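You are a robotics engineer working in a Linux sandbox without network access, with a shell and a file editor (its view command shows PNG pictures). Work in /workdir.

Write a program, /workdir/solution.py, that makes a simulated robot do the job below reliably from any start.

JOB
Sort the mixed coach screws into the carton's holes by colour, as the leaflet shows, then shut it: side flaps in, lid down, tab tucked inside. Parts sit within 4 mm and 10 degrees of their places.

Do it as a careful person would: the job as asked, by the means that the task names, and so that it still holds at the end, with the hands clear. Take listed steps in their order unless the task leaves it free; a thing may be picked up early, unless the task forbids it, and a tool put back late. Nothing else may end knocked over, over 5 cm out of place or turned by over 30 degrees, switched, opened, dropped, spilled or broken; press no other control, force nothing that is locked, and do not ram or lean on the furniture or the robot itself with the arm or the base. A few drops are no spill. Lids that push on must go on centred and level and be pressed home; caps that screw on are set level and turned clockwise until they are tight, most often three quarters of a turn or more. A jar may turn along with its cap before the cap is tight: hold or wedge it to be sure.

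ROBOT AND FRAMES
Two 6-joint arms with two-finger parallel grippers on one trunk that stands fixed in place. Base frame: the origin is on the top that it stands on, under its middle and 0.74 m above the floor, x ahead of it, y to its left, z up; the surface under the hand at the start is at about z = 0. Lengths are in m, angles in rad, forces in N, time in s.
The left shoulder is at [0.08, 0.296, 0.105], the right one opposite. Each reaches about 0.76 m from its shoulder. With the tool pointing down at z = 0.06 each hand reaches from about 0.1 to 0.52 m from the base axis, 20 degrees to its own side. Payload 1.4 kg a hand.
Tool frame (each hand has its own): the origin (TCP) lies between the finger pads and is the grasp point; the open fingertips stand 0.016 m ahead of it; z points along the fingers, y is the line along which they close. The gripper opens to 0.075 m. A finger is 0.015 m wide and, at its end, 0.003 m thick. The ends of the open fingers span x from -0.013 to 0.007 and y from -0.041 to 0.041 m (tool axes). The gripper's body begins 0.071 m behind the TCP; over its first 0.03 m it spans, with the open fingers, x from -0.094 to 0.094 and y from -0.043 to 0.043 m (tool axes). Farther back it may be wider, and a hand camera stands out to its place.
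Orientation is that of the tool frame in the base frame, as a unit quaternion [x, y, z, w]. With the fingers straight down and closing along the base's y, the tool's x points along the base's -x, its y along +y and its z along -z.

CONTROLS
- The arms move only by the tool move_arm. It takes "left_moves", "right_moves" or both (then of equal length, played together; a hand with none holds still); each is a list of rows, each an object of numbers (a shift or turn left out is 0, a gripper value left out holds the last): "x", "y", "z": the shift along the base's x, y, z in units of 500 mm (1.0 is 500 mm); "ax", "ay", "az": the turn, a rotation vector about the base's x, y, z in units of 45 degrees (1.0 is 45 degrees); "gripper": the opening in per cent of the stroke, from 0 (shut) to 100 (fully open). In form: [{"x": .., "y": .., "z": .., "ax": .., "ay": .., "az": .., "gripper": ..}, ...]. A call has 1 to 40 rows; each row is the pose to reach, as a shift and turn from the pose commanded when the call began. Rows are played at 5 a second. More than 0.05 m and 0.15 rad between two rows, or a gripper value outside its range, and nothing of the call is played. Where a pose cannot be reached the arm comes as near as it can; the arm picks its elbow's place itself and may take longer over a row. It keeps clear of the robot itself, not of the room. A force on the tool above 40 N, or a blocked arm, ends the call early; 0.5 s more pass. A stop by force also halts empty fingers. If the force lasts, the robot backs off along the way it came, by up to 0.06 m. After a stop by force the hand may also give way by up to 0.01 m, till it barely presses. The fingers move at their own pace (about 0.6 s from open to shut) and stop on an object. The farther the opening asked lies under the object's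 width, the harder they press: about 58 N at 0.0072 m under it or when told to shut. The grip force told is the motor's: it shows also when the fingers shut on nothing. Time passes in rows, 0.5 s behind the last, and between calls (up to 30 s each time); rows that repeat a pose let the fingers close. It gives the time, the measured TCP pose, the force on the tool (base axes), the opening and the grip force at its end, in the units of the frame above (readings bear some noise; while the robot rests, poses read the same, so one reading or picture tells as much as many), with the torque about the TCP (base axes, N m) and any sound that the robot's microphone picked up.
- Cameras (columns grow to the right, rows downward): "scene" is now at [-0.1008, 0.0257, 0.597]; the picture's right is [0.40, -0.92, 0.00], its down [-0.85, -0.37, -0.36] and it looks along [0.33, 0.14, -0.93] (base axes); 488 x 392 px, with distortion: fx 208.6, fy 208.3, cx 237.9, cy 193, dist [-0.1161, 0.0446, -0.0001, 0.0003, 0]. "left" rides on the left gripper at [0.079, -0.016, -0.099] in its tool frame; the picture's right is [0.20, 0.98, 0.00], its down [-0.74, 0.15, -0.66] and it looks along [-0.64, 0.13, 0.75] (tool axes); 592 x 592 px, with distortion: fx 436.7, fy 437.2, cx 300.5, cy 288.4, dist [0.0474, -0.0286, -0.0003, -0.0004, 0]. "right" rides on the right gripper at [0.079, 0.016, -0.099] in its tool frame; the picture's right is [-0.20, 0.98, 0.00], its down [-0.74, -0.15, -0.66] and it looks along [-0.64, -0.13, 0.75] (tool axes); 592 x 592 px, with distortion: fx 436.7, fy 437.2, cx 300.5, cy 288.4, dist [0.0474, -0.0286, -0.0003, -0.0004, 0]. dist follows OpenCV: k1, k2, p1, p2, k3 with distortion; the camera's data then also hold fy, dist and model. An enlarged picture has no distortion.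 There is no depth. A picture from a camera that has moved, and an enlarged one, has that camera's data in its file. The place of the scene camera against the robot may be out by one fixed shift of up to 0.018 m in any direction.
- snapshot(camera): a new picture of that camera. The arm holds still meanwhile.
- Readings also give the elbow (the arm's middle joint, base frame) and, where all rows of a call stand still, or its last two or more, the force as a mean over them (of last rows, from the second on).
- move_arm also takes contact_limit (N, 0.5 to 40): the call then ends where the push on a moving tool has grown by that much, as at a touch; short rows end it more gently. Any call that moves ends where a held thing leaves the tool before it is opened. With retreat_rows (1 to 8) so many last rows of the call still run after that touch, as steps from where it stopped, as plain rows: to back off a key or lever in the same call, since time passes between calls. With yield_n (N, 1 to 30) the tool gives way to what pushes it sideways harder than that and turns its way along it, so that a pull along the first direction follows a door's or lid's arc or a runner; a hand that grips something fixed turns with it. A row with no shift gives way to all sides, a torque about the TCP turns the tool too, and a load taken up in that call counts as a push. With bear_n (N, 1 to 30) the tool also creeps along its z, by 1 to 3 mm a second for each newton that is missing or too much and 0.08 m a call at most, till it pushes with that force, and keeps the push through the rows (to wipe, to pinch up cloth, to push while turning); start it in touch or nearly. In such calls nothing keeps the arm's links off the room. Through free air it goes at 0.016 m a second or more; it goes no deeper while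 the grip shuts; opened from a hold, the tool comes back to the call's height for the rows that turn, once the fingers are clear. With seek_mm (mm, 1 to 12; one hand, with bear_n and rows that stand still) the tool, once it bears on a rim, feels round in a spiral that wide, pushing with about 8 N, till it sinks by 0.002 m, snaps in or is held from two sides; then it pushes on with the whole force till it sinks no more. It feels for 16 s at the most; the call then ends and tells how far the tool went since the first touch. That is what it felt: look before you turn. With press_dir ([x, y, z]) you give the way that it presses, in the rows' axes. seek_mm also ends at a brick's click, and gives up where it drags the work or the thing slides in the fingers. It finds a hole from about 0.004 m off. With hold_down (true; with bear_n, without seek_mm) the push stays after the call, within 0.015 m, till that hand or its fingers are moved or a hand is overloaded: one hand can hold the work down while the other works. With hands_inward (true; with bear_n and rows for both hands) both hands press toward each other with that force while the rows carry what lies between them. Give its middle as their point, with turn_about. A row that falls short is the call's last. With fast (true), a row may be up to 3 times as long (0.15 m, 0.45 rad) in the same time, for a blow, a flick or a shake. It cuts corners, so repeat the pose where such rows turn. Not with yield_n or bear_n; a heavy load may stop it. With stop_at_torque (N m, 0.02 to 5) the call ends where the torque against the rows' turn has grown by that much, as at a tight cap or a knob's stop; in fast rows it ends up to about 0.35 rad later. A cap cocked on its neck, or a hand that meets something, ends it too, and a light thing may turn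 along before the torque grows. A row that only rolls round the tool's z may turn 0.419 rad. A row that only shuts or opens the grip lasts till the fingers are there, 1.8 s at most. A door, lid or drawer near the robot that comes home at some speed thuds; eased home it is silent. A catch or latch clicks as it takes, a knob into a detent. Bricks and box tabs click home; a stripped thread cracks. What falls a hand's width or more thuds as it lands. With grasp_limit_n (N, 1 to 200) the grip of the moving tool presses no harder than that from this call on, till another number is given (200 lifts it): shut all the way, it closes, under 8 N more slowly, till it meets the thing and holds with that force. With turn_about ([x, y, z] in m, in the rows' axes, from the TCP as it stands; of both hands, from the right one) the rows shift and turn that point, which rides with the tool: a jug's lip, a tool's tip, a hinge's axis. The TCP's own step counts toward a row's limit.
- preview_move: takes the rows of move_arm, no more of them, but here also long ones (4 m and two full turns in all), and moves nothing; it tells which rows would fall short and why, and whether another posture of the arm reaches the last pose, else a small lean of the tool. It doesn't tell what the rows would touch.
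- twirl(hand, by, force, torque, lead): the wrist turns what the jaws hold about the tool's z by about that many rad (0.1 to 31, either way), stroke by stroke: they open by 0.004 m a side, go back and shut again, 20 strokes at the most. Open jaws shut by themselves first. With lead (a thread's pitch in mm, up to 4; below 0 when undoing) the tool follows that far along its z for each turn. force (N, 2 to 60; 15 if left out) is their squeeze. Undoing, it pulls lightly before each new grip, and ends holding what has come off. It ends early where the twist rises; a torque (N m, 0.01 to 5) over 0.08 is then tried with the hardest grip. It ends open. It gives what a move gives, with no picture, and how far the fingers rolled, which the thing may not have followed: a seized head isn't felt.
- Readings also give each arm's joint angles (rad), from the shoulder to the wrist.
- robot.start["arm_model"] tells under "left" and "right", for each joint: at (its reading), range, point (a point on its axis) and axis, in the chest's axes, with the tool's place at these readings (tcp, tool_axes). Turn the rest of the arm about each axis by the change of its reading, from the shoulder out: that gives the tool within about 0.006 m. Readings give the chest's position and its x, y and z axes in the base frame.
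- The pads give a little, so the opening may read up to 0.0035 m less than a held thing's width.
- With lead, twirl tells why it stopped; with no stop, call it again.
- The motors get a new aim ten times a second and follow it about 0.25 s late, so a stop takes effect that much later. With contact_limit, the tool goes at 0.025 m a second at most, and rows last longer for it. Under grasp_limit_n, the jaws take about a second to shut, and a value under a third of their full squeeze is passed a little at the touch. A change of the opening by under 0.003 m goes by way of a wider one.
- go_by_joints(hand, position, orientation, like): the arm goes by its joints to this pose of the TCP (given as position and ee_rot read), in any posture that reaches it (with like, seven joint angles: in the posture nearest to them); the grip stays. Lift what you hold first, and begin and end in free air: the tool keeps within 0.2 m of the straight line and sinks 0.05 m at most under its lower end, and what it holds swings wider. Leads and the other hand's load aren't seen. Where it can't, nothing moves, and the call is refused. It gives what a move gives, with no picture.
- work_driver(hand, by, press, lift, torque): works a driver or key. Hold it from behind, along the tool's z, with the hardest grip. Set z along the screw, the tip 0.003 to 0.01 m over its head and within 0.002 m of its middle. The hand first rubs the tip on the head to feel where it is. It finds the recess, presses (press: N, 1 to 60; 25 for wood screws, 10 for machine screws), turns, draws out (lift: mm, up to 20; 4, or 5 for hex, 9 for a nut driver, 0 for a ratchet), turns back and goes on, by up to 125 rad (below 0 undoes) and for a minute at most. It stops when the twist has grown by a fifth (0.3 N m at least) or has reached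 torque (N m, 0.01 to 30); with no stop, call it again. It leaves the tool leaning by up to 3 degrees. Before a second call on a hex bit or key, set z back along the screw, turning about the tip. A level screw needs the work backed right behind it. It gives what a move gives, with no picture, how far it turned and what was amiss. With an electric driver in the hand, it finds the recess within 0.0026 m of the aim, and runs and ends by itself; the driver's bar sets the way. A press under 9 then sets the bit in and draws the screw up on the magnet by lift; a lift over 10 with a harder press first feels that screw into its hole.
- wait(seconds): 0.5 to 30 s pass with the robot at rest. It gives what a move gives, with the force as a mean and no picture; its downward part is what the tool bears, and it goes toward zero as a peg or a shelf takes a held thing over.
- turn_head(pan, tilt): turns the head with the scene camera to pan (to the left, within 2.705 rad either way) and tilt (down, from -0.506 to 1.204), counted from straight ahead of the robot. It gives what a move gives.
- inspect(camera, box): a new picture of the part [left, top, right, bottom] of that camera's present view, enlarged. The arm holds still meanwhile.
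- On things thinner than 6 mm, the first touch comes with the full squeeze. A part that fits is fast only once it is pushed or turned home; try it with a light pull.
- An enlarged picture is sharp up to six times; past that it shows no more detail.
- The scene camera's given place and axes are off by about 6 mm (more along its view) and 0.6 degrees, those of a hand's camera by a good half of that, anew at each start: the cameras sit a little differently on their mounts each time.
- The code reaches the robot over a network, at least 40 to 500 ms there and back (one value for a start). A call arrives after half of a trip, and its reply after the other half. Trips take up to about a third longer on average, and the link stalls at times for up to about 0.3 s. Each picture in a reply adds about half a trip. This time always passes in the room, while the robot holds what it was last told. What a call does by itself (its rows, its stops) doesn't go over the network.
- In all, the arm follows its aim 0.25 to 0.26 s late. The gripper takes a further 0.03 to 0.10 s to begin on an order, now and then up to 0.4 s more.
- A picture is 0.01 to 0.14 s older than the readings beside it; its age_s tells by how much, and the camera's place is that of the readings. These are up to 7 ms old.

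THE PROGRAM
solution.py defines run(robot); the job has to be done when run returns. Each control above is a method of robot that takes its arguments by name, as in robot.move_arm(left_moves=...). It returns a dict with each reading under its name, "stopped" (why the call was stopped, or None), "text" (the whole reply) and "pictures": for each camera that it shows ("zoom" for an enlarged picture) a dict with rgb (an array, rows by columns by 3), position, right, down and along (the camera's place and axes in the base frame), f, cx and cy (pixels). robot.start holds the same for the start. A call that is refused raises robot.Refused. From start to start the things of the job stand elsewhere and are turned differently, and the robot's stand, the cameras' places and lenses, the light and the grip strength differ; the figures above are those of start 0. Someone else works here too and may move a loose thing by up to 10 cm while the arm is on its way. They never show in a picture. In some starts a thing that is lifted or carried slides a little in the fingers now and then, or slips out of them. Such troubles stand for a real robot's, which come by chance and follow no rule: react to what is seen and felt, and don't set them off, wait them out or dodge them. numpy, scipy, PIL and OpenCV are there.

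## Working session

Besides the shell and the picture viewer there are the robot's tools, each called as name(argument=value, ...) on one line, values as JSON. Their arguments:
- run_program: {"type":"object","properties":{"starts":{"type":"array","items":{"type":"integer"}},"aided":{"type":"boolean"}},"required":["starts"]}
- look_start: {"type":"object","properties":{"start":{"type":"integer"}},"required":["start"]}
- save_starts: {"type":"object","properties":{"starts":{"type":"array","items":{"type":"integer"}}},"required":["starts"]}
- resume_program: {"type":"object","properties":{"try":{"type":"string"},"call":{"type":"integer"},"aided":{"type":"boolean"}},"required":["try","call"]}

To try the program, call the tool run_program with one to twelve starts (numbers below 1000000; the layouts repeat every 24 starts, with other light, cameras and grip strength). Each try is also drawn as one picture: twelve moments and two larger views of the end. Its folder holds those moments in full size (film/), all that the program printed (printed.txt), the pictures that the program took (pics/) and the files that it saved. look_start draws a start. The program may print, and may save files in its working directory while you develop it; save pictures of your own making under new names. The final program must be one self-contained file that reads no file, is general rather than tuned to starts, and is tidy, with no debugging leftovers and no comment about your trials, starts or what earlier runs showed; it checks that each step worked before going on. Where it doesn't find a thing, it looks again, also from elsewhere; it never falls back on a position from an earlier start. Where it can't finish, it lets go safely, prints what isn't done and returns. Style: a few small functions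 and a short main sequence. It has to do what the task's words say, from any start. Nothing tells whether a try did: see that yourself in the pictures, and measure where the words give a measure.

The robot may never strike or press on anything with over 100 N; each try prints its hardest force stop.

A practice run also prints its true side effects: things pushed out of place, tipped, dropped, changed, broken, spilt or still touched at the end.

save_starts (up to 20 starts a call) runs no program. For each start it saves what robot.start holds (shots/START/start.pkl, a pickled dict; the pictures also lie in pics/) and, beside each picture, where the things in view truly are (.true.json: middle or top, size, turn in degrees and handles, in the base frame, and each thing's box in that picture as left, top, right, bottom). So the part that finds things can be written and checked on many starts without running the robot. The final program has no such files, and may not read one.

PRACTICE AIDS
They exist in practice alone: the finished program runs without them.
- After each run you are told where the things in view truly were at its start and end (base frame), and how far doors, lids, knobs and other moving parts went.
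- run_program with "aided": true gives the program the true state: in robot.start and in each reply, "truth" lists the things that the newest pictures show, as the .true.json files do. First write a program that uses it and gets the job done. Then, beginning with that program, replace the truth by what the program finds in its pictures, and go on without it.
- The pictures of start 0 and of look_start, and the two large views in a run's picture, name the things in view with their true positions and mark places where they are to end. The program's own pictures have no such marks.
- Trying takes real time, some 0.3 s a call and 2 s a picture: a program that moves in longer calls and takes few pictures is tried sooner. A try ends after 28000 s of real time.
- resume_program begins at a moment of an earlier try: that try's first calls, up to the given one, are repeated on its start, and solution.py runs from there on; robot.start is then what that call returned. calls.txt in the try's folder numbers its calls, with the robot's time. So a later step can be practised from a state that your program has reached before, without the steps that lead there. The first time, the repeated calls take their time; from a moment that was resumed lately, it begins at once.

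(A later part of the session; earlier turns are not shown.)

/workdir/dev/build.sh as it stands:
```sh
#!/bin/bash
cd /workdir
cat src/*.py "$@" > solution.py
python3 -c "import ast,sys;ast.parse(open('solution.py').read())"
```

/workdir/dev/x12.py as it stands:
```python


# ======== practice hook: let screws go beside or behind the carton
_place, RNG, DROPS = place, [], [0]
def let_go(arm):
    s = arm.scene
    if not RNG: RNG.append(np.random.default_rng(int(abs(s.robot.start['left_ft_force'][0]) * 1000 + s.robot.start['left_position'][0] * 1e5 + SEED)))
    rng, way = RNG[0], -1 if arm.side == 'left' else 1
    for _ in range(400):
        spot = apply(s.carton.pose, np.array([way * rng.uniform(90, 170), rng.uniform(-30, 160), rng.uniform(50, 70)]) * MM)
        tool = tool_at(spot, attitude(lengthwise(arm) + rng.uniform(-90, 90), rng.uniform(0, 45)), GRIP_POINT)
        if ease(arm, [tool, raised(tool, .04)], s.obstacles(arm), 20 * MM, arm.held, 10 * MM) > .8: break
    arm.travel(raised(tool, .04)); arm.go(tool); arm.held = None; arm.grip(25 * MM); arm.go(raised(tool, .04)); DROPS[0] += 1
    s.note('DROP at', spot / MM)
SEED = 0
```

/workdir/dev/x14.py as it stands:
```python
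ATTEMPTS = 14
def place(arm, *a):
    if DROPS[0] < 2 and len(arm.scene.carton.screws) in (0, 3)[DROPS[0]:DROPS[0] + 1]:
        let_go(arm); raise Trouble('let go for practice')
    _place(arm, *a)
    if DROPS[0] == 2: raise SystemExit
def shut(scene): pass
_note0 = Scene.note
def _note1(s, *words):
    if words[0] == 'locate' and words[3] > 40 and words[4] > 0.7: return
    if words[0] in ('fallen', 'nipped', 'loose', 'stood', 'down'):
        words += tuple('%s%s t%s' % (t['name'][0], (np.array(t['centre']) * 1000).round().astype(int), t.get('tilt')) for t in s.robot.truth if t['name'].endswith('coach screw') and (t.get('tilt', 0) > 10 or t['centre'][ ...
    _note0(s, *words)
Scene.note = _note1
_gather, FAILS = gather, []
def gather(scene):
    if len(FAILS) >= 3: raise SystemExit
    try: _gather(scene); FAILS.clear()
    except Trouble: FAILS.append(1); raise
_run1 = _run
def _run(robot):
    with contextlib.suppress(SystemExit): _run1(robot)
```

run_program(starts=[115,116,117,118,119,120,121,122,123,124,125,126])

```text
start 115: the program ran to its end; ended at 445 s after 266 calls; force stops 0; side effects: none; picture: runs/061_start115/film.png
truly, at the start (base frame, m): coach screw carton middle [0.188, 0.031, 0.028], turned -70.0 degrees; yellow coach screw middle [0.155, 0.246, 0.029], turned -75.0 degrees; yellow coach screw middle [0.216, 0.211, 0.029], turned -75.0 degrees; yellow coach screw middle [0.266, -0.176, 0.029], turned -69.0 degrees; yellow coach screw middle [0.294, -0.111, 0.029], turned -69.0 degrees; black coach screw middle [0.167, 0.198, 0.029], turned -75.0 degrees; black coach screw middle [0.312, -0.158, 0.029], turned -69.0 degrees; zinc coach screw middle [0.203, 0.259, 0.029], turned -75.0 degrees; zinc coach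 screw middle [0.248, -0.129, 0.029], turned -69.0 degrees; leaflet middle [0.399, 0.333, 0.133], turned -81.0 degrees; screw block middle [0.185, 0.229, 0.014], turned -75.0 degrees; screw block middle [0.28, -0.144, 0.014], turned -69.0 degrees; coach screw carton tab middle [0.278, 0.064, 0.132], turned to 36.0 degrees (shut 5.0, open 100.0); left coach screw carton flap middle [0.158, 0.112, 0.069], turned to 132.0 degrees (shut 0.0, open 200.0); coach screw carton lid middle [0.255, 0.056, 0.092], turned to 128.0 degrees (shut 0.0, open 200.0); right coach screw carton flap middle [0.217, -0.051, 0.068], turned to 138.0 degrees (shut 0.0, open 200.0)
truly, at the end (base frame, m): coach screw carton middle [0.195, 0.037, 0.028], turned -68.0 degrees; yellow coach screw middle [0.169, 0.045, 0.027], turned -8.0 degrees; yellow coach screw middle [0.207, 0.06, 0.027], turned -8.0 degrees; black coach screw middle [0.22, 0.028, 0.027], turned -127.0 degrees; black coach screw middle [0.182, 0.014, 0.027], turned -5.0 degrees; zinc coach screw middle [0.232, -0.003, 0.027], turned -132.0 degrees; zinc coach screw middle [0.195, -0.018, 0.027], turned -10.0 degrees; leaflet middle [0.399, 0.333, 0.133], turned -81.0 degrees; screw block middle [0.28, -0.144, 0.014], turned -69.0 degrees; screw block middle [0.185, 0.229, 0.014], turned -75.0 degrees
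truly, parts that move: coach screw carton tab turns from 5 (shut) to 100 (open) degrees: 36 at the start, -15 to 36 on the way, 5.8 at the end; left coach screw carton flap turns from 0 (shut) to 200 (open) degrees: 132 at the start, -0 to 132 on the way, 1.5 at the end; coach screw carton lid turns from 0 (shut) to 200 (open) degrees: 128 at the start, -0 to 130.1 on the way, 0 at the end; right coach screw carton flap turns from 0 (shut) to 200 (open) degrees: 138 at the start, -0 to 138.1 on the way, 1.5 at the end
The screws are sorted and the carton is shut.

start 116: the program ran to its end; ended at 486 s after 259 calls; force stops 0; side effects: none; picture: runs/061_start116/film.png
truly, at the start (base frame, m): coach screw carton middle [0.12, 0.091, 0.028], turned -98.0 degrees; yellow coach screw middle [0.195, 0.283, 0.029], turned -100.0 degrees; yellow coach screw middle [0.236, 0.225, 0.029], turned -100.0 degrees; yellow coach screw middle [0.202, -0.141, 0.029], turned -62.0 degrees; yellow coach screw middle [0.223, -0.074, 0.029], turned -62.0 degrees; black coach screw middle [0.186, 0.234, 0.029], turned -100.0 degrees; black coach screw middle [0.247, -0.118, 0.029], turned -62.0 degrees; zinc coach screw middle [0.244, 0.274, 0.029], turned -100.0 degrees; zinc coach screw middle [0.179, -0.097, 0.029], turned -62.0 degrees; leaflet middle [0.416, 0.341, 0.133], turned -92.0 degrees; screw block middle [0.215, 0.254, 0.014], turned -100.0 degrees; left coach screw carton flap middle [0.132, 0.176, 0.069], turned to 132.0 degrees (shut 0.0, open 200.0); coach screw carton tab middle [0.215, 0.077, 0.132], turned to 36.0 degrees (shut 5.0, open 100.0); coach screw carton lid middle [0.191, 0.08, 0.092], turned to 128.0 degrees (shut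 0.0, open 200.0); screw block middle [0.213, -0.107, 0.014], turned -62.0 degrees; right coach screw carton flap middle [0.107, 0.004, 0.068], turned to 138.0 degrees (shut 0.0, open 200.0)
truly, at the end (base frame, m): coach screw carton middle [0.126, 0.092, 0.028], turned -97.0 degrees; yellow coach screw middle [0.152, 0.14, 0.027], turned -157.0 degrees; yellow coach screw middle [0.112, 0.145, 0.027], turned 142.0 degrees; yellow coach screw middle [0.148, 0.106, 0.027], turned 23.0 degrees; yellow coach screw middle [0.108, 0.112, 0.027], turned 24.0 degrees; black coach screw middle [0.144, 0.073, 0.027], turned -97.0 degrees; black coach screw middle [0.105, 0.078, 0.027], turned 23.0 degrees; zinc coach screw middle [0.14, 0.04, 0.027], turned 83.0 degrees; zinc coach screw middle [0.1, 0.044, 0.027], turned 23.0 degrees; leaflet middle [0.416, 0.341, 0.133], turned -92.0 degrees; screw block middle [0.215, 0.254, 0.014], turned -100.0 degrees; left coach screw carton flap middle [0.133, 0.15, 0.057], turned to 1.5 degrees (shut 0.0, open 200.0); screw block middle [0.212, -0.108, 0.014], turned -62.0 degrees
truly, parts that move: left coach screw carton flap turns from 0 (shut) to 200 (open) degrees: 132 at the start, -0 to 132.1 on the way, 1.5 at the end; coach screw carton tab turns from 5 (shut) to 100 (open) degrees: 36 at the start, -11.2 to 36 on the way, 5.8 at the end; coach screw carton lid turns from 0 (shut) to 200 (open) degrees: 128 at the start, -0 to 129.5 on the way, 0 at the end; right coach screw carton flap turns from 0 (shut) to 200 (open) degrees: 138 at the start, -0 to 138.1 on the way, 1.5 at the end
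The screws are sorted and the carton is shut.

start 117: the program ran to its end; ended at 491 s after 262 calls; force stops 0; side effects: none; picture: runs/061_start117/film.png
truly, at the start (base frame, m): coach screw carton middle [0.131, 0.071, 0.028], turned -77.0 degrees; yellow coach screw middle [0.23, 0.363, 0.029], turned -119.0 degrees; yellow coach screw middle [0.249, 0.295, 0.029], turned -119.0 degrees; yellow coach screw middle [0.211, -0.147, 0.029], turned -104.0 degrees; yellow coach screw middle [0.272, -0.11, 0.029], turned -104.0 degrees; black coach screw middle [0.206, 0.319, 0.029], turned -119.0 degrees; black coach screw middle [0.26, -0.159, 0.029], turned -104.0 degrees; zinc coach screw middle [0.274, 0.339, 0.029], turned -119.0 degrees; zinc coach screw middle [0.223, -0.098, 0.029], turned -104.0 degrees; screw block middle [0.24, 0.329, 0.014], turned -119.0 degrees; leaflet middle [0.437, 0.332, 0.133], turned -92.0 degrees; coach screw carton tab middle [0.225, 0.092, 0.132], turned to 36.0 degrees (shut 5.0, open 100.0); coach screw carton lid middle [0.201, 0.087, 0.092], turned to 128.0 degrees (shut 0.0, open 200.0); left coach screw carton flap middle [0.112, 0.155, 0.069], turned to 132.0 degrees (shut 0.0, open 200.0); screw block middle [0.242, -0.129, 0.014], turned -104.0 degrees; right coach screw carton flap middle [0.15, -0.014, 0.068], turned to 138.0 degrees (shut 0.0, open 200.0)
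truly, at the end (base frame, m): coach screw carton middle [0.138, 0.079, 0.028], turned -76.0 degrees; yellow coach screw middle [0.145, 0.133, 0.027], turned -136.0 degrees; yellow coach screw middle [0.105, 0.124, 0.027], turned -136.0 degrees; yellow coach screw middle [0.114, 0.091, 0.027], turned 44.0 degrees; yellow coach screw middle [0.153, 0.101, 0.027], turned -15.0 degrees; black coach screw middle [0.123, 0.057, 0.027], turned 46.0 degrees; black coach screw middle [0.162, 0.068, 0.027], turned -16.0 degrees; zinc coach screw middle [0.17, 0.034, 0.027], turned -135.0 degrees; zinc coach screw middle [0.131, 0.025, 0.027], turned -16.0 degrees; leaflet middle [0.437, 0.332, 0.133], turned -92.0 degrees; screw block middle [0.239, 0.329, 0.014], turned -119.0 degrees; screw block middle [0.241, -0.129, 0.014], turned -104.0 degrees; left coach screw carton flap middle [0.123, 0.135, 0.057], turned to 1.5 degrees (shut 0.0, open 200.0)
truly, parts that move: coach screw carton tab turns from 5 (shut) to 100 (open) degrees: 36 at the start, -14.6 to 36 on the way, 5.8 at the end; coach screw carton lid turns from 0 (shut) to 200 (open) degrees: 128 at the start, -0 to 131.2 on the way, 0 at the end; left coach screw carton flap turns from 0 (shut) to 200 (open) degrees: 132 at the start, -0 to 132.1 on the way, 1.5 at the end; right coach screw carton flap turns from 0 (shut) to 200 (open) degrees: 138 at the start, -0 to 138.2 on the way, 1.5 at the end
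The screws are sorted and the carton is shut.

start 118: the program ran to its end; ended at 423 s after 262 calls; force stops 0; side effects: none; picture: runs/061_start118/film.png
truly, at the start (base frame, m): coach screw carton middle [0.148, 0.111, 0.028], turned -98.0 degrees; yellow coach screw middle [0.24, 0.35, 0.029], turned -120.0 degrees; yellow coach screw middle [0.258, 0.282, 0.029], turned -120.0 degrees; yellow coach screw middle [0.176, -0.221, 0.029], turned -84.0 degrees; yellow coach screw middle [0.22, -0.166, 0.029], turned -84.0 degrees; black coach screw middle [0.215, 0.307, 0.029], turned -120.0 degrees; black coach screw middle [0.226, -0.216, 0.029], turned -84.0 degrees; zinc coach screw middle [0.283, 0.325, 0.029], turned -120.0 degrees; zinc coach screw middle [0.171, -0.171, 0.029], turned -84.0 degrees; screw block middle [0.249, 0.316, 0.014], turned -120.0 degrees; leaflet middle [0.441, 0.342, 0.133], turned -90.0 degrees; left coach screw carton flap middle [0.161, 0.196, 0.069], turned to 132.0 degrees (shut 0.0, open 200.0); coach screw carton tab middle [0.244, 0.097, 0.132], turned to 36.0 degrees (shut 5.0, open 100.0); coach screw carton lid middle [0.22, 0.1, 0.092], turned to 128.0 degrees (shut 0.0, open 200.0); screw block middle [0.198, -0.194, 0.014], turned -84.0 degrees; right coach screw carton flap middle [0.136, 0.024, 0.068], turned to 138.0 degrees (shut 0.0, open 200.0)
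truly, at the end (base frame, m): coach screw carton middle [0.152, 0.115, 0.028], turned -98.0 degrees; yellow coach screw middle [0.178, 0.163, 0.027], turned -97.0 degrees; yellow coach screw middle [0.139, 0.169, 0.027], turned -97.0 degrees; yellow coach screw middle [0.135, 0.135, 0.027], turned 23.0 degrees; yellow coach screw middle [0.174, 0.13, 0.027], turned -37.0 degrees; black coach screw middle [0.13, 0.101, 0.027], turned 142.0 degrees; black coach screw middle [0.17, 0.096, 0.027], turned -37.0 degrees; zinc coach screw middle [0.165, 0.062, 0.027], turned -158.0 degrees; zinc coach screw middle [0.126, 0.068, 0.027], turned 22.0 degrees; leaflet middle [0.441, 0.342, 0.133], turned -90.0 degrees; screw block middle [0.249, 0.316, 0.014], turned -120.0 degrees; screw block middle [0.198, -0.194, 0.014], turned -84.0 degrees; left coach screw carton flap middle [0.16, 0.173, 0.057], turned to 1.5 degrees (shut 0.0, open 200.0); coach screw carton lid middle [0.154, 0.115, 0.059], turned to 0.0 degrees (shut 0.0, open 200.0)
truly, parts that move: left coach screw carton flap turns from 0 (shut) to 200 (open) degrees: 132 at the start, -0 to 132.1 on the way, 1.5 at the end; coach screw carton tab turns from 5 (shut) to 100 (open) degrees: 36 at the start, -13.1 to 36 on the way, 5.8 at the end; coach screw carton lid turns from 0 (shut) to 200 (open) degrees: 128 at the start, -0 to 131.1 on the way, 0 at the end; right coach screw carton flap turns from 0 (shut) to 200 (open) degrees: 138 at the start, -0 to 138.1 on the way, 1.5 at the end
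The screws are sorted and the carton is shut.

start 119: the program ran to its end; ended at 406 s after 254 calls; force stops 0; side effects: none; picture: runs/061_start119/film.png
truly, at the start (base frame, m): coach screw carton middle [0.184, 0.106, 0.028], turned -104.0 degrees; yellow coach screw middle [0.222, 0.411, 0.029], turned -77.0 degrees; yellow coach screw middle [0.153, -0.191, 0.029], turned -56.0 degrees; zinc coach screw middle [0.211, 0.46, 0.029], turned -77.0 degrees; zinc coach screw middle [0.126, -0.15, 0.029], turned -56.0 degrees; screw block middle [0.192, 0.43, 0.014], turned -77.0 degrees; leaflet middle [0.4, 0.383, 0.133], turned -82.0 degrees; screw block middle [0.16, -0.157, 0.014], turned -56.0 degrees; left coach screw carton flap middle [0.204, 0.189, 0.069], turned to 132.0 degrees (shut 0.0, open 200.0); coach screw carton tab middle [0.277, 0.083, 0.132], turned to 36.0 degrees (shut 5.0, open 100.0); right coach screw carton flap middle [0.163, 0.021, 0.068], turned to 138.0 degrees (shut 0.0, open 200.0); coach screw carton lid middle [0.254, 0.088, 0.092], turned to 128.0 degrees (shut 0.0, open 200.0)
truly, at the end (base frame, m): coach screw carton middle [0.187, 0.108, 0.028], turned -104.0 degrees; yellow coach screw middle [0.219, 0.152, 0.027], turned -103.0 degrees; yellow coach screw middle [0.179, 0.162, 0.027], turned -104.0 degrees; yellow coach screw middle [0.171, 0.129, 0.027], turned -44.0 degrees; yellow coach screw middle [0.211, 0.12, 0.027], turned -44.0 degrees; black coach screw middle [0.203, 0.086, 0.027], turned 137.0 degrees; black coach screw middle [0.164, 0.095, 0.027], turned 16.0 degrees; zinc coach screw middle [0.195, 0.053, 0.027], turned -164.0 degrees; zinc coach screw middle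 [0.156, 0.063, 0.027], turned -44.0 degrees; leaflet middle [0.4, 0.383, 0.133], turned -82.0 degrees; screw block middle [0.192, 0.43, 0.014], turned -77.0 degrees; left coach screw carton flap middle [0.201, 0.164, 0.057], turned to 1.5 degrees (shut 0.0, open 200.0); screw block middle [0.16, -0.157, 0.014], turned -56.0 degrees; coach screw carton lid middle [0.189, 0.107, 0.059], turned to 0.0 degrees (shut 0.0, open 200.0)
truly, parts that move: left coach screw carton flap turns from 0 (shut) to 200 (open) degrees: 132 at the start, -0 to 132.1 on the way, 1.5 at the end; coach screw carton tab turns from 5 (shut) to 100 (open) degrees: 36 at the start, -11 to 36 on the way, 5.8 at the end; right coach screw carton flap turns from 0 (shut) to 200 (open) degrees: 138 at the start, -0 to 138.1 on the way, 1.5 at the end; coach screw carton lid turns from 0 (shut) to 200 (open) degrees: 128 at the start, -0 to 129.4 on the way, 0 at the end
The screws are sorted and the carton is shut.

start 120: the program ran to its end; ended at 461 s after 273 calls; force stops 0; side effects: none; picture: runs/061_start120/film.png
truly, at the start (base frame, m): coach screw carton middle [0.175, 0.14, 0.028], turned -73.0 degrees; yellow coach screw middle [0.23, 0.384, 0.029], turned -66.0 degrees; yellow coach screw middle [0.174, -0.063, 0.029], turned -79.0 degrees; yellow coach screw middle [0.214, -0.004, 0.029], turned -79.0 degrees; black coach screw middle [0.223, -0.054, 0.029], turned -79.0 degrees; zinc coach screw middle [0.165, -0.014, 0.029], turned -79.0 degrees; coach screw carton tab middle [0.267, 0.168, 0.132], turned to 36.0 degrees (shut 5.0, open 100.0); coach screw carton lid middle [0.244, 0.161, 0.092], turned to 128.0 degrees (shut 0.0, open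 200.0); left coach screw carton flap middle [0.15, 0.222, 0.069], turned to 132.0 degrees (shut 0.0, open 200.0); screw block middle [0.197, 0.396, 0.014], turned -66.0 degrees; right coach screw carton flap middle [0.2, 0.056, 0.068], turned to 138.0 degrees (shut 0.0, open 200.0); leaflet middle [0.419, 0.425, 0.133], turned -99.0 degrees; screw block middle [0.194, -0.034, 0.014], turned -79.0 degrees
truly, at the end (base frame, m): coach screw carton middle [0.183, 0.149, 0.028], turned -71.0 degrees; yellow coach screw middle [0.158, 0.159, 0.027], turned -11.0 degrees; yellow coach screw middle [0.196, 0.172, 0.027], turned -11.0 degrees; black coach screw middle [0.169, 0.126, 0.027], turned 167.0 degrees; black coach screw middle [0.207, 0.14, 0.027], turned -13.0 degrees; zinc coach screw middle [0.218, 0.108, 0.027], turned -134.0 degrees; zinc coach screw middle [0.18, 0.094, 0.027], turned -13.0 degrees; leaflet middle [0.419, 0.425, 0.133], turned -99.0 degrees; screw block middle [0.196, 0.396, 0.014], turned -66.0 degrees; left coach screw carton flap middle [0.164, 0.204, 0.057], turned to 1.5 degrees (shut 0.0, open 200.0); coach screw carton lid middle [0.184, 0.149, 0.059], turned to 0.0 degrees (shut 0.0, open 200.0); coach screw carton tab middle [0.144, 0.135, 0.052], turned to 5.8 degrees (shut 5.0, open 100.0); right coach screw carton flap middle [0.201, 0.094, 0.057], turned to 1.5 degrees (shut 0.0, open 200.0)
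truly, parts that move: coach screw carton tab turns from 5 (shut) to 100 (open) degrees: 36 at the start, -13.9 to 36 on the way, 5.8 at the end; coach screw carton lid turns from 0 (shut) to 200 (open) degrees: 128 at the start, -0 to 131.1 on the way, 0 at the end; left coach screw carton flap turns from 0 (shut) to 200 (open) degrees: 132 at the start, -0 to 132.1 on the way, 1.5 at the end; right coach screw carton flap turns from 0 (shut) to 200 (open) degrees: 138 at the start, -0 to 138.2 on the way, 1.5 at the end
The screws are sorted and the carton is shut.

start 121: the program ran to its end; ended at 440 s after 256 calls; force stops 0; side effects: none; picture: runs/061_start121/film.png
truly, at the start (base frame, m): coach screw carton middle [0.131, 0.016, 0.028], turned -71.0 degrees; yellow coach screw middle [0.171, 0.312, 0.029], turned -53.0 degrees; yellow coach screw middle [0.241, 0.303, 0.029], turned -53.0 degrees; yellow coach screw middle [0.189, -0.247, 0.029], turned -78.0 degrees; black coach screw middle [0.202, 0.272, 0.029], turned -53.0 degrees; black coach screw middle [0.238, -0.237, 0.029], turned -78.0 degrees; zinc coach screw middle [0.211, 0.342, 0.029], turned -53.0 degrees; zinc coach screw middle [0.178, -0.199, 0.029], turned -78.0 degrees; leaflet middle [0.428, 0.382, 0.133], turned -88.0 degrees; screw block middle [0.206, 0.307, 0.014], turned -53.0 degrees; screw block middle [0.208, -0.218, 0.014], turned -78.0 degrees; coach screw carton tab middle [0.222, 0.047, 0.132], turned to 36.0 degrees (shut 5.0, open 100.0); coach screw carton lid middle [0.199, 0.039, 0.092], turned to 128.0 degrees (shut 0.0, open 200.0); left coach screw carton flap middle [0.102, 0.097, 0.069], turned to 132.0 degrees (shut 0.0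, open 200.0); right coach screw carton flap middle [0.159, -0.067, 0.068], turned to 138.0 degrees (shut 0.0, open 200.0)
truly, at the end (base frame, m): coach screw carton middle [0.141, 0.019, 0.028], turned -69.0 degrees; yellow coach screw middle [0.104, 0.059, 0.027], turned -130.0 degrees; yellow coach screw middle [0.142, 0.073, 0.027], turned 172.0 degrees; yellow coach screw middle [0.117, 0.028, 0.027], turned -70.0 degrees; yellow coach screw middle [0.154, 0.042, 0.027], turned -9.0 degrees; black coach screw middle [0.166, 0.01, 0.027], turned 172.0 degrees; black coach screw middle [0.129, -0.004, 0.027], turned -9.0 degrees; zinc coach screw middle [0.141, -0.036, 0.027], turned -69.0 degrees; zinc coach screw middle [0.178, -0.022, 0.027], turned 49.0 degrees; leaflet middle [0.428, 0.382, 0.133], turned -88.0 degrees; screw block middle [0.206, 0.307, 0.014], turned -53.0 degrees; screw block middle [0.207, -0.218, 0.014], turned -78.0 degrees; right coach screw carton flap middle [0.162, -0.036, 0.057], turned to 1.5 degrees (shut 0.0, open 200.0)
truly, parts that move: coach screw carton tab turns from 5 (shut) to 100 (open) degrees: 36 at the start, -13.6 to 36 on the way, 5.8 at the end; coach screw carton lid turns from 0 (shut) to 200 (open) degrees: 128 at the start, -0 to 128.9 on the way, 0 at the end; left coach screw carton flap turns from 0 (shut) to 200 (open) degrees: 132 at the start, -0 to 132.1 on the way, 1.5 at the end; right coach screw carton flap turns from 0 (shut) to 200 (open) degrees: 138 at the start, -0 to 138.1 on the way, 1.5 at the end
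The screws are sorted and the carton is shut.

start 122: the program ran to its end; ended at 419 s after 247 calls; force stops 0; side effects: none; picture: runs/061_start122/film.png
truly, at the start (base frame, m): coach screw carton middle [0.178, 0.186, 0.028], turned -80.0 degrees; yellow coach screw middle [0.199, 0.39, 0.029], turned -116.0 degrees; yellow coach screw middle [0.223, 0.323, 0.029], turned -116.0 degrees; yellow coach screw middle [0.242, -0.133, 0.029], turned -53.0 degrees; yellow coach screw middle [0.252, -0.063, 0.029], turned -53.0 degrees; black coach screw middle [0.177, 0.345, 0.029], turned -116.0 degrees; black coach screw middle [0.282, -0.103, 0.029], turned -53.0 degrees; zinc coach screw middle [0.244, 0.368, 0.029], turned -116.0 degrees; zinc coach screw middle [0.212, -0.092, 0.029], turned -53.0 degrees; coach screw carton tab middle [0.273, 0.203, 0.132], turned to 36.0 degrees (shut 5.0, open 100.0); coach screw carton lid middle [0.249, 0.199, 0.092], turned to 128.0 degrees (shut 0.0, open 200.0); leaflet middle [0.429, 0.338, 0.133], turned -86.0 degrees; left coach screw carton flap middle [0.163, 0.271, 0.069], turned to 132.0 degrees (shut 0.0, open 200.0); screw block middle [0.211, 0.357, 0.014], turned -116.0 degrees; right coach screw carton flap middle [0.194, 0.1, 0.068], turned to 138.0 degrees (shut 0.0, open 200.0); screw block middle [0.247, -0.098, 0.014], turned -53.0 degrees
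truly, at the end (base frame, m): coach screw carton middle [0.183, 0.189, 0.028], turned -80.0 degrees; yellow coach screw middle [0.161, 0.202, 0.027], turned -21.0 degrees; yellow coach screw middle [0.2, 0.209, 0.027], turned -21.0 degrees; black coach screw middle [0.167, 0.169, 0.027], turned -81.0 degrees; black coach screw middle [0.207, 0.176, 0.027], turned -20.0 degrees; zinc coach screw middle [0.213, 0.142, 0.027], turned -140.0 degrees; zinc coach screw middle [0.173, 0.135, 0.027], turned -19.0 degrees; leaflet middle [0.429, 0.338, 0.133], turned -86.0 degrees; left coach screw carton flap middle [0.173, 0.246, 0.057], turned to 1.5 degrees (shut 0.0, open 200.0); screw block middle [0.21, 0.356, 0.014], turned -116.0 degrees; coach screw carton lid middle [0.185, 0.189, 0.059], turned to 0.0 degrees (shut 0.0, open 200.0); coach screw carton tab middle [0.143, 0.181, 0.052], turned to 5.8 degrees (shut 5.0, open 100.0); screw block middle [0.246, -0.098, 0.014], turned -53.0 degrees; right coach screw carton flap middle [0.194, 0.131, 0.057], turned to 1.5 degrees (shut 0.0, open 200.0)
truly, parts that move: coach screw carton tab turns from 5 (shut) to 100 (open) degrees: 36 at the start, -15 to 36 on the way, 5.8 at the end; coach screw carton lid turns from 0 (shut) to 200 (open) degrees: 128 at the start, -0 to 129.1 on the way, 0 at the end; left coach screw carton flap turns from 0 (shut) to 200 (open) degrees: 132 at the start, -0 to 132.1 on the way, 1.5 at the end; right coach screw carton flap turns from 0 (shut) to 200 (open) degrees: 138 at the start, -0 to 138.1 on the way, 1.5 at the end
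The screws are sorted and the carton is shut.

start 123: the program ran to its end; ended at 462 s after 257 calls; force stops 0; side effects: none; picture: runs/061_start123/film.png
truly, at the start (base frame, m): coach screw carton middle [0.19, 0.147, 0.028], turned -85.0 degrees; yellow coach screw middle [0.217, 0.332, 0.029], turned -80.0 degrees; yellow coach screw middle [0.275, 0.292, 0.029], turned -80.0 degrees; yellow coach screw middle [0.135, -0.086, 0.029], turned -74.0 degrees; yellow coach screw middle [0.169, -0.024, 0.029], turned -74.0 degrees; black coach screw middle [0.226, 0.283, 0.029], turned -80.0 degrees; black coach screw middle [0.183, -0.072, 0.029], turned -74.0 degrees; zinc coach screw middle [0.267, 0.341, 0.029], turned -80.0 degrees; zinc coach screw middle [0.121, -0.038, 0.029], turned -74.0 degrees; leaflet middle [0.424, 0.346, 0.133], turned -91.0 degrees; screw block middle [0.246, 0.312, 0.014], turned -80.0 degrees; coach screw carton tab middle [0.286, 0.155, 0.132], turned to 36.0 degrees (shut 5.0, open 100.0); left coach screw carton flap middle [0.183, 0.233, 0.069], turned to 132.0 degrees (shut 0.0, open 200.0); coach screw carton lid middle [0.262, 0.153, 0.092], turned to 128.0 degrees (shut 0.0, open 200.0); right coach screw carton flap middle [0.197, 0.06, 0.068], turned to 138.0 degrees (shut 0.0, open 200.0); screw block middle [0.152, -0.055, 0.014], turned -74.0 degrees
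truly, at the end (base frame, m): coach screw carton middle [0.195, 0.145, 0.028], turned -85.0 degrees; yellow coach screw middle [0.214, 0.163, 0.027], turned -25.0 degrees; yellow coach screw middle [0.173, 0.161, 0.027], turned -25.0 degrees; black coach screw middle [0.177, 0.127, 0.027], turned -146.0 degrees; black coach screw middle [0.217, 0.13, 0.027], turned -25.0 degrees; zinc coach screw middle [0.18, 0.092, 0.027], turned -85.0 degrees; zinc coach screw middle [0.22, 0.096, 0.027], turned -25.0 degrees; leaflet middle [0.424, 0.346, 0.133], turned -91.0 degrees; screw block middle [0.246, 0.312, 0.014], turned -80.0 degrees; left coach screw carton flap middle [0.19, 0.203, 0.057], turned to 1.5 degrees (shut 0.0, open 200.0); coach screw carton lid middle [0.197, 0.145, 0.059], turned to 0.0 degrees (shut 0.0, open 200.0); coach screw carton tab middle [0.154, 0.141, 0.052], turned to 5.8 degrees (shut 5.0, open 100.0); right coach screw carton flap middle [0.201, 0.087, 0.057], turned to 1.5 degrees (shut 0.0, open 200.0)
truly, parts that move: coach screw carton tab turns from 5 (shut) to 100 (open) degrees: 36 at the start, -15 to 36 on the way, 5.8 at the end; left coach screw carton flap turns from 0 (shut) to 200 (open) degrees: 132 at the start, -0 to 132.1 on the way, 1.5 at the end; coach screw carton lid turns from 0 (shut) to 200 (open) degrees: 128 at the start, -0 to 129.4 on the way, 0 at the end; right coach screw carton flap turns from 0 (shut) to 200 (open) degrees: 138 at the start, -0 to 138.1 on the way, 1.5 at the end
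The screws are sorted and the carton is shut.

start 124: the program ran to its end; ended at 415 s after 260 calls; force stops 0; side effects: none; picture: runs/061_start124/film.png
truly, at the start (base frame, m): coach screw carton middle [0.183, 0.137, 0.028], turned -88.0 degrees; yellow coach screw middle [0.249, 0.397, 0.029], turned -104.0 degrees; yellow coach screw middle [0.21, -0.168, 0.029], turned -64.0 degrees; yellow coach screw middle [0.233, -0.101, 0.029], turned -64.0 degrees; black coach screw middle [0.255, -0.146, 0.029], turned -64.0 degrees; zinc coach screw middle [0.261, 0.446, 0.029], turned -104.0 degrees; zinc coach screw middle [0.188, -0.123, 0.029], turned -64.0 degrees; leaflet middle [0.43, 0.351, 0.133], turned -87.0 degrees; left coach screw carton flap middle [0.179, 0.223, 0.069], turned to 132.0 degrees (shut 0.0, open 200.0); coach screw carton tab middle [0.279, 0.141, 0.132], turned to 36.0 degrees (shut 5.0, open 100.0); coach screw carton lid middle [0.255, 0.14, 0.092], turned to 128.0 degrees (shut 0.0, open 200.0); screw block middle [0.231, 0.427, 0.014], turned -104.0 degrees; screw block middle [0.221, -0.134, 0.014], turned -64.0 degrees; right coach screw carton flap middle [0.186, 0.05, 0.068], turned to 138.0 degrees (shut 0.0, open 200.0)
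truly, at the end (base frame, m): coach screw carton middle [0.188, 0.138, 0.028], turned -87.0 degrees; yellow coach screw middle [0.208, 0.156, 0.027], turned -28.0 degrees; yellow coach screw middle [0.168, 0.154, 0.027], turned -28.0 degrees; black coach screw middle [0.169, 0.121, 0.027], turned 152.0 degrees; black coach screw middle [0.21, 0.122, 0.027], turned -28.0 degrees; zinc coach screw middle [0.21, 0.088, 0.027], turned -148.0 degrees; zinc coach screw middle [0.171, 0.086, 0.027], turned -28.0 degrees; leaflet middle [0.43, 0.351, 0.133], turned -87.0 degrees; screw block middle [0.23, 0.427, 0.014], turned -104.0 degrees; left coach screw carton flap middle [0.186, 0.196, 0.057], turned to 1.5 degrees (shut 0.0, open 200.0); coach screw carton lid middle [0.19, 0.138, 0.059], turned to 0.0 degrees (shut 0.0, open 200.0); screw block middle [0.221, -0.135, 0.014], turned -64.0 degrees; coach screw carton tab middle [0.147, 0.136, 0.052], turned to 5.8 degrees (shut 5.0, open 100.0)
truly, parts that move: left coach screw carton flap turns from 0 (shut) to 200 (open) degrees: 132 at the start, -0 to 132.1 on the way, 1.5 at the end; coach screw carton tab turns from 5 (shut) to 100 (open) degrees: 36 at the start, -15 to 36 on the way, 5.8 at the end; coach screw carton lid turns from 0 (shut) to 200 (open) degrees: 128 at the start, -0 to 129.1 on the way, 0 at the end; right coach screw carton flap turns from 0 (shut) to 200 (open) degrees: 138 at the start, -0 to 138.1 on the way, 1.5 at the end
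The screws are sorted and the carton is shut.

start 125: the program ran to its end; ended at 453 s after 263 calls; force stops 0; side effects: none; picture: runs/061_start125/film.png
truly, at the start (base frame, m): coach screw carton middle [0.215, 0.052, 0.028], turned -90.0 degrees; yellow coach screw middle [0.186, 0.249, 0.029], turned -104.0 degrees; yellow coach screw middle [0.223, 0.189, 0.029], turned -104.0 degrees; yellow coach screw middle [0.246, -0.164, 0.029], turned -63.0 degrees; yellow coach screw middle [0.267, -0.096, 0.029], turned -63.0 degrees; black coach screw middle [0.175, 0.2, 0.029], turned -104.0 degrees; black coach screw middle [0.29, -0.141, 0.029], turned -63.0 degrees; zinc coach screw middle [0.235, 0.237, 0.029], turned -104.0 degrees; zinc coach screw middle [0.223, -0.12, 0.029], turned -63.0 degrees; leaflet middle [0.435, 0.271, 0.133], turned -94.0 degrees; screw block middle [0.205, 0.219, 0.014], turned -104.0 degrees; left coach screw carton flap middle [0.216, 0.138, 0.069], turned to 132.0 degrees (shut 0.0, open 200.0); screw block middle [0.257, -0.13, 0.014], turned -63.0 degrees; coach screw carton tab middle [0.311, 0.051, 0.132], turned to 36.0 degrees (shut 5.0, open 100.0); coach screw carton lid middle [0.287, 0.051, 0.092], turned to 128.0 degrees (shut 0.0, open 200.0); right coach screw carton flap middle [0.214, -0.036, 0.068], turned to 138.0 degrees (shut 0.0, open 200.0)
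truly, at the end (base frame, m): coach screw carton middle [0.227, 0.054, 0.028], turned -88.0 degrees; yellow coach screw middle [0.206, 0.105, 0.027], turned -89.0 degrees; yellow coach screw middle [0.246, 0.107, 0.027], turned -149.0 degrees; yellow coach screw middle [0.246, 0.073, 0.027], turned -28.0 degrees; yellow coach screw middle [0.207, 0.071, 0.027], turned -29.0 degrees; black coach screw middle [0.208, 0.037, 0.027], turned -149.0 degrees; black coach screw middle [0.248, 0.038, 0.027], turned -30.0 degrees; zinc coach screw middle [0.209, 0.003, 0.027], turned -87.0 degrees; zinc coach screw middle [0.249, 0.004, 0.027], turned -35.0 degrees; leaflet middle [0.435, 0.271, 0.133], turned -94.0 degrees; screw block middle [0.256, -0.13, 0.014], turned -62.0 degrees; screw block middle [0.204, 0.219, 0.014], turned -104.0 degrees; left coach screw carton flap middle [0.225, 0.113, 0.057], turned to 1.5 degrees (shut 0.0, open 200.0); right coach screw carton flap middle [0.229, -0.004, 0.057], turned to 1.5 degrees (shut 0.0, open 200.0)
truly, parts that move: left coach screw carton flap turns from 0 (shut) to 200 (open) degrees: 132 at the start, -0 to 132.1 on the way, 1.5 at the end; coach screw carton tab turns from 5 (shut) to 100 (open) degrees: 36 at the start, -14.9 to 36 on the way, 5.8 at the end; coach screw carton lid turns from 0 (shut) to 200 (open) degrees: 128 at the start, -0 to 129.7 on the way, 0 at the end; right coach screw carton flap turns from 0 (shut) to 200 (open) degrees: 138 at the start, -0 to 138.1 on the way, 1.5 at the end
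The screws are sorted and the carton is shut.

start 126: the program ran to its end; ended at 413 s after 244 calls; force stops 0; side effects: none; picture: runs/061_start126/film.png
truly, at the start (base frame, m): coach screw carton middle [0.205, 0.175, 0.028], turned -119.0 degrees; yellow coach screw middle [0.245, 0.343, 0.029], turned -120.0 degrees; yellow coach screw middle [0.117, -0.045, 0.029], turned -112.0 degrees; yellow coach screw middle [0.182, -0.017, 0.029], turned -112.0 degrees; black coach screw middle [0.202, 0.368, 0.029], turned -120.0 degrees; black coach screw middle [0.163, -0.064, 0.029], turned -112.0 degrees; zinc coach screw middle [0.27, 0.386, 0.029], turned -120.0 degrees; zinc coach screw middle [0.135, 0.001, 0.029], turned -112.0 degrees; left coach screw carton flap middle [0.246, 0.251, 0.069], turned to 132.0 degrees (shut 0.0, open 200.0); screw block middle [0.236, 0.377, 0.014], turned -120.0 degrees; coach screw carton lid middle [0.268, 0.14, 0.092], turned to 128.0 degrees (shut 0.0, open 200.0); coach screw carton tab middle [0.289, 0.129, 0.132], turned to 36.0 degrees (shut 5.0, open 100.0); leaflet middle [0.431, 0.458, 0.133], turned -90.0 degrees; right coach screw carton flap middle [0.162, 0.099, 0.068], turned to 138.0 degrees (shut 0.0, open 200.0); screw block middle [0.149, -0.031, 0.014], turned -112.0 degrees
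truly, at the end (base frame, m): coach screw carton middle [0.209, 0.175, 0.028], turned -118.0 degrees; yellow coach screw middle [0.216, 0.23, 0.027], turned -58.0 degrees; yellow coach screw middle [0.25, 0.211, 0.027], turned -58.0 degrees; yellow coach screw middle [0.235, 0.181, 0.027], turned 122.0 degrees; yellow coach screw middle [0.199, 0.2, 0.027], turned -178.0 degrees; black coach screw middle [0.184, 0.169, 0.027], turned -118.0 degrees; black coach screw middle [0.218, 0.151, 0.027], turned -177.0 degrees; zinc coach screw middle [0.203, 0.12, 0.027], turned -118.0 degrees; zinc coach screw middle [0.168, 0.139, 0.027], turned -178.0 degrees; leaflet middle [0.431, 0.458, 0.133], turned -90.0 degrees; left coach screw carton flap middle [0.236, 0.227, 0.057], turned to 1.5 degrees (shut 0.0, open 200.0); screw block middle [0.235, 0.377, 0.014], turned -120.0 degrees; coach screw carton lid middle [0.211, 0.174, 0.059], turned to 0.0 degrees (shut 0.0, open 200.0); coach screw carton tab middle [0.172, 0.194, 0.052], turned to 5.8 degrees (shut 5.0, open 100.0); right coach screw carton flap middle [0.182, 0.124, 0.057], turned to 1.5 degrees (shut 0.0, open 200.0)
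truly, parts that move: left coach screw carton flap turns from 0 (shut) to 200 (open) degrees: 132 at the start, -0 to 132.1 on the way, 1.5 at the end; coach screw carton lid turns from 0 (shut) to 200 (open) degrees: 128 at the start, -0 to 129.3 on the way, 0 at the end; coach screw carton tab turns from 5 (shut) to 100 (open) degrees: 36 at the start, -7.7 to 36 on the way, 5.8 at the end; right coach screw carton flap turns from 0 (shut) to 200 (open) degrees: 138 at the start, -0 to 138.1 on the way, 1.5 at the end
The screws are sorted and the carton is shut.
```

```bash
cd /workdir; cat dev/endsheet.py; python3 dev/endsheet.py 061; ls runs/061_start115; cmp solution.py dev/final_v4.py && echo same
```

```text
import sys,glob
from PIL import Image,ImageDraw
runs=sorted(glob.glob(f'/workdir/runs/{sys.argv[1]}_*'),key=lambda r:int(r.split('start')[-1]))
W,H=320,256; sheet=Image.new('RGB',(W*6,H*((len(runs)+2)//3)))
for i,r in enumerate(runs):
    z=sorted(glob.glob(r+'/pics/*_zoom.png'))
    for j,f in enumerate((z[-4],z[-1])):
        im=Image.open(f).convert('RGB').resize((W,H)); ImageDraw.Draw(im).text((3,3),r.split('/')[-1]+' '+f.split('/')[-1],fill=(255,255,0))
        sheet.paste(im,((i%3*2+j)*W,i//3*H))
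sheet.save('/tmp/end.png')
calls.txt
film
film.png
pics
printed.txt
solution.py
same
```

View /tmp/end.png

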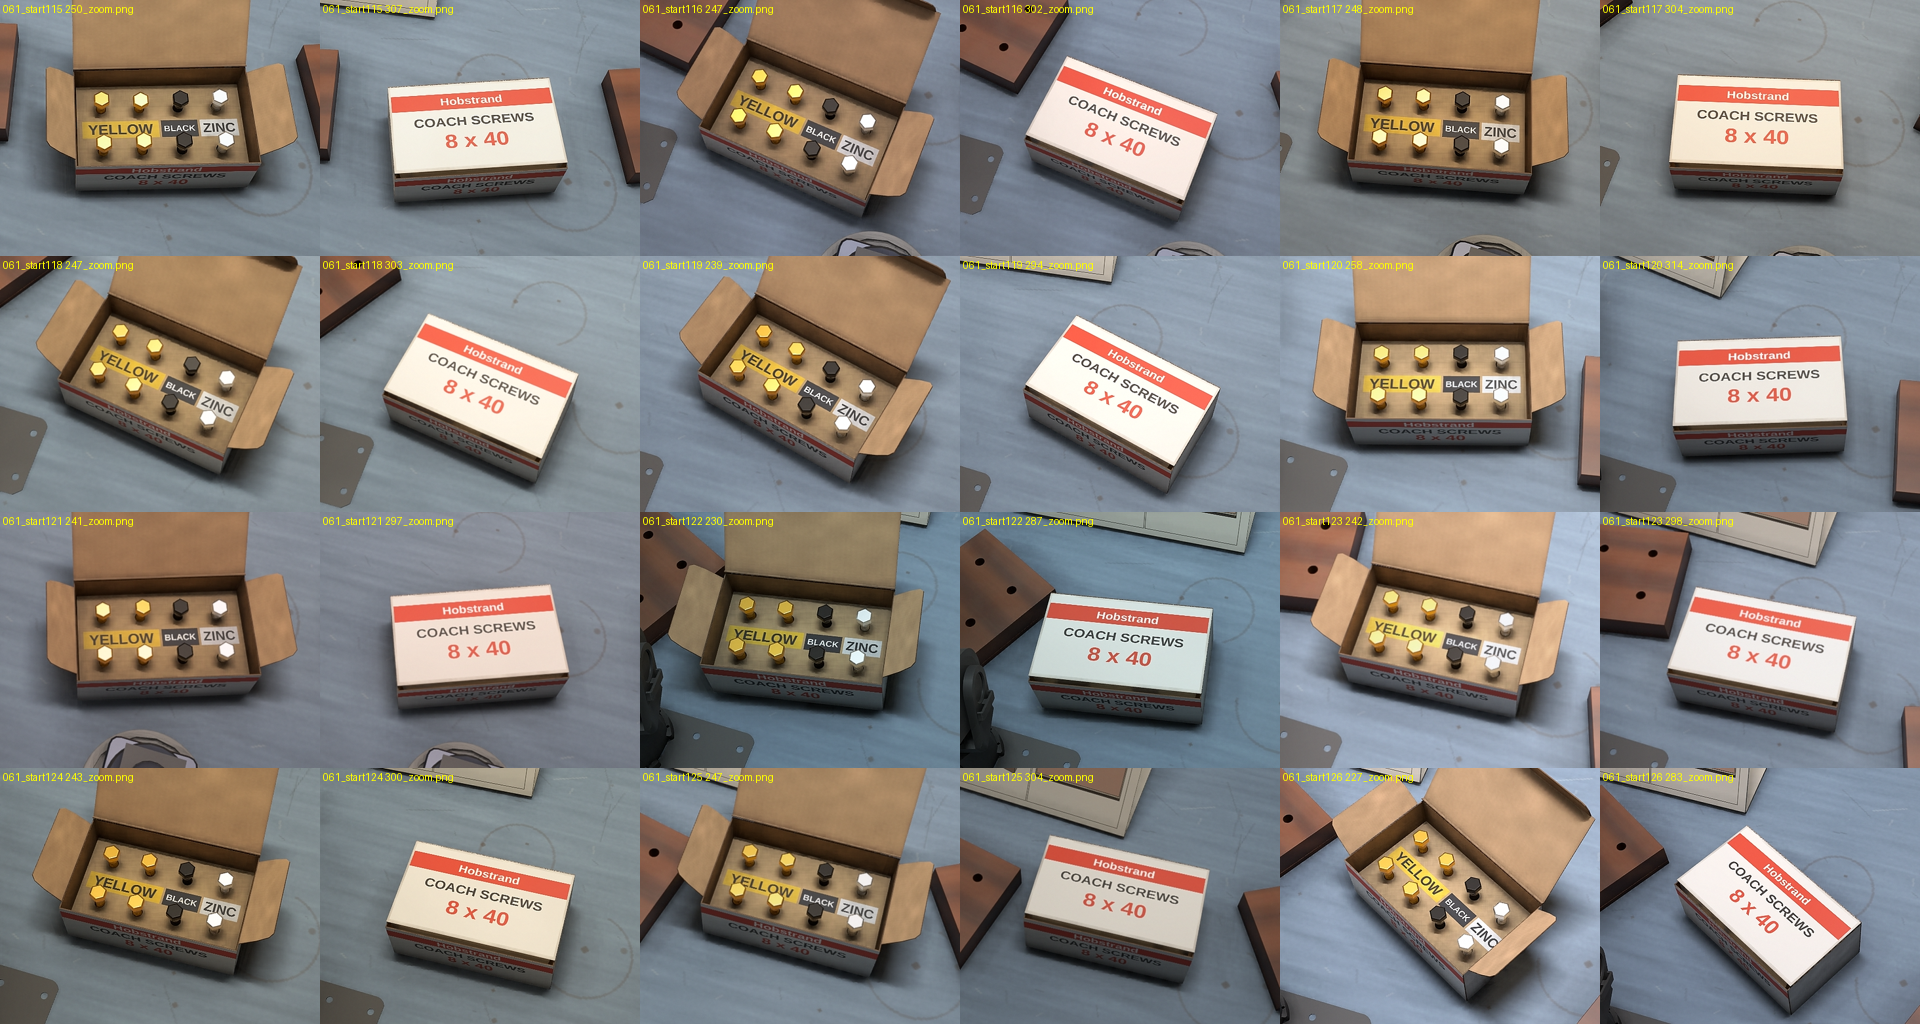

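```bash
cd /workdir; python3 - <<'E'
import numpy as np
D={115:((195,37,-68),"y169,45 y207,60 b220,28 b182,14 z232,-3 z195,-18"),
116:((126,92,-97),"y152,140 y112,145 y148,106 y108,112 b144,73 b105,78 z140,40 z100,44"),
117:((138,79,-76),"y145,133 y105,124 y114,91 y153,101 b123,57 b162,68 z170,34 z131,25"),
118:((152,115,-98),"y178,163 y139,169 y135,135 y174,130 b130,101 b170,96 z165,62 z126,68"),
119:((187,108,-104),"y219,152 y179,162 y171,129 y211,120 b203,86 b164,95 z195,53 z156,63"),
120:((183,149,-71),"y158,159 y196,172 b169,126 b207,140 z218,108 z180,94"),
121:((141,19,-69),"y104,59 y142,73 y117,28 y154,42 b166,10 b129,-4 z141,-36 z178,-22"),
122:((183,189,-80),"y161,202 y200,209 b167,169 b207,176 z213,142 z173,135"),
123:((195,145,-85),"y214,163 y173,161 b177,127 b217,130 z180,92 z220,96"),
124:((188,138,-87),"y208,156 y168,154 b169,121 b210,122 z210,88 z171,86"),
125:((227,54,-88),"y206,105 y246,107 y246,73 y207,71 b208,37 b248,38 z209,3 z249,4"),
126:((209,175,-118),"y216,230 y250,211 y235,181 y199,200 b184,169 b218,151 z203,120 z168,139")}
X={'y':(-51,-17),'b':(17,),'z':(51,)}
for n,((x,y,a),s) in D.items():
    e=[min(abs((complex(*map(int,w[1:].split(',')))-complex(x,y))*np.exp(-1j*np.radians(a))-complex(hx,hy)) for hx in X[w[0]] for hy in(-20,20)) for w in s.split()]
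    print(n,len(e),'max %.1f mm'%max(e),end='; ')
E
dev/build.sh dev/dbg.py dev/x12.py dev/x14.py
```

```text
115 6 max 1.1 mm; 116 8 max 1.1 mm; 117 8 max 1.3 mm; 118 8 max 1.2 mm; 119 8 max 1.4 mm; 120 6 max 0.9 mm; 121 8 max 1.0 mm; 122 6 max 1.5 mm; 123 6 max 1.0 mm; 124 6 max 1.1 mm; 125 8 max 1.6 mm; 126 8 max 0.9 mm; 
```

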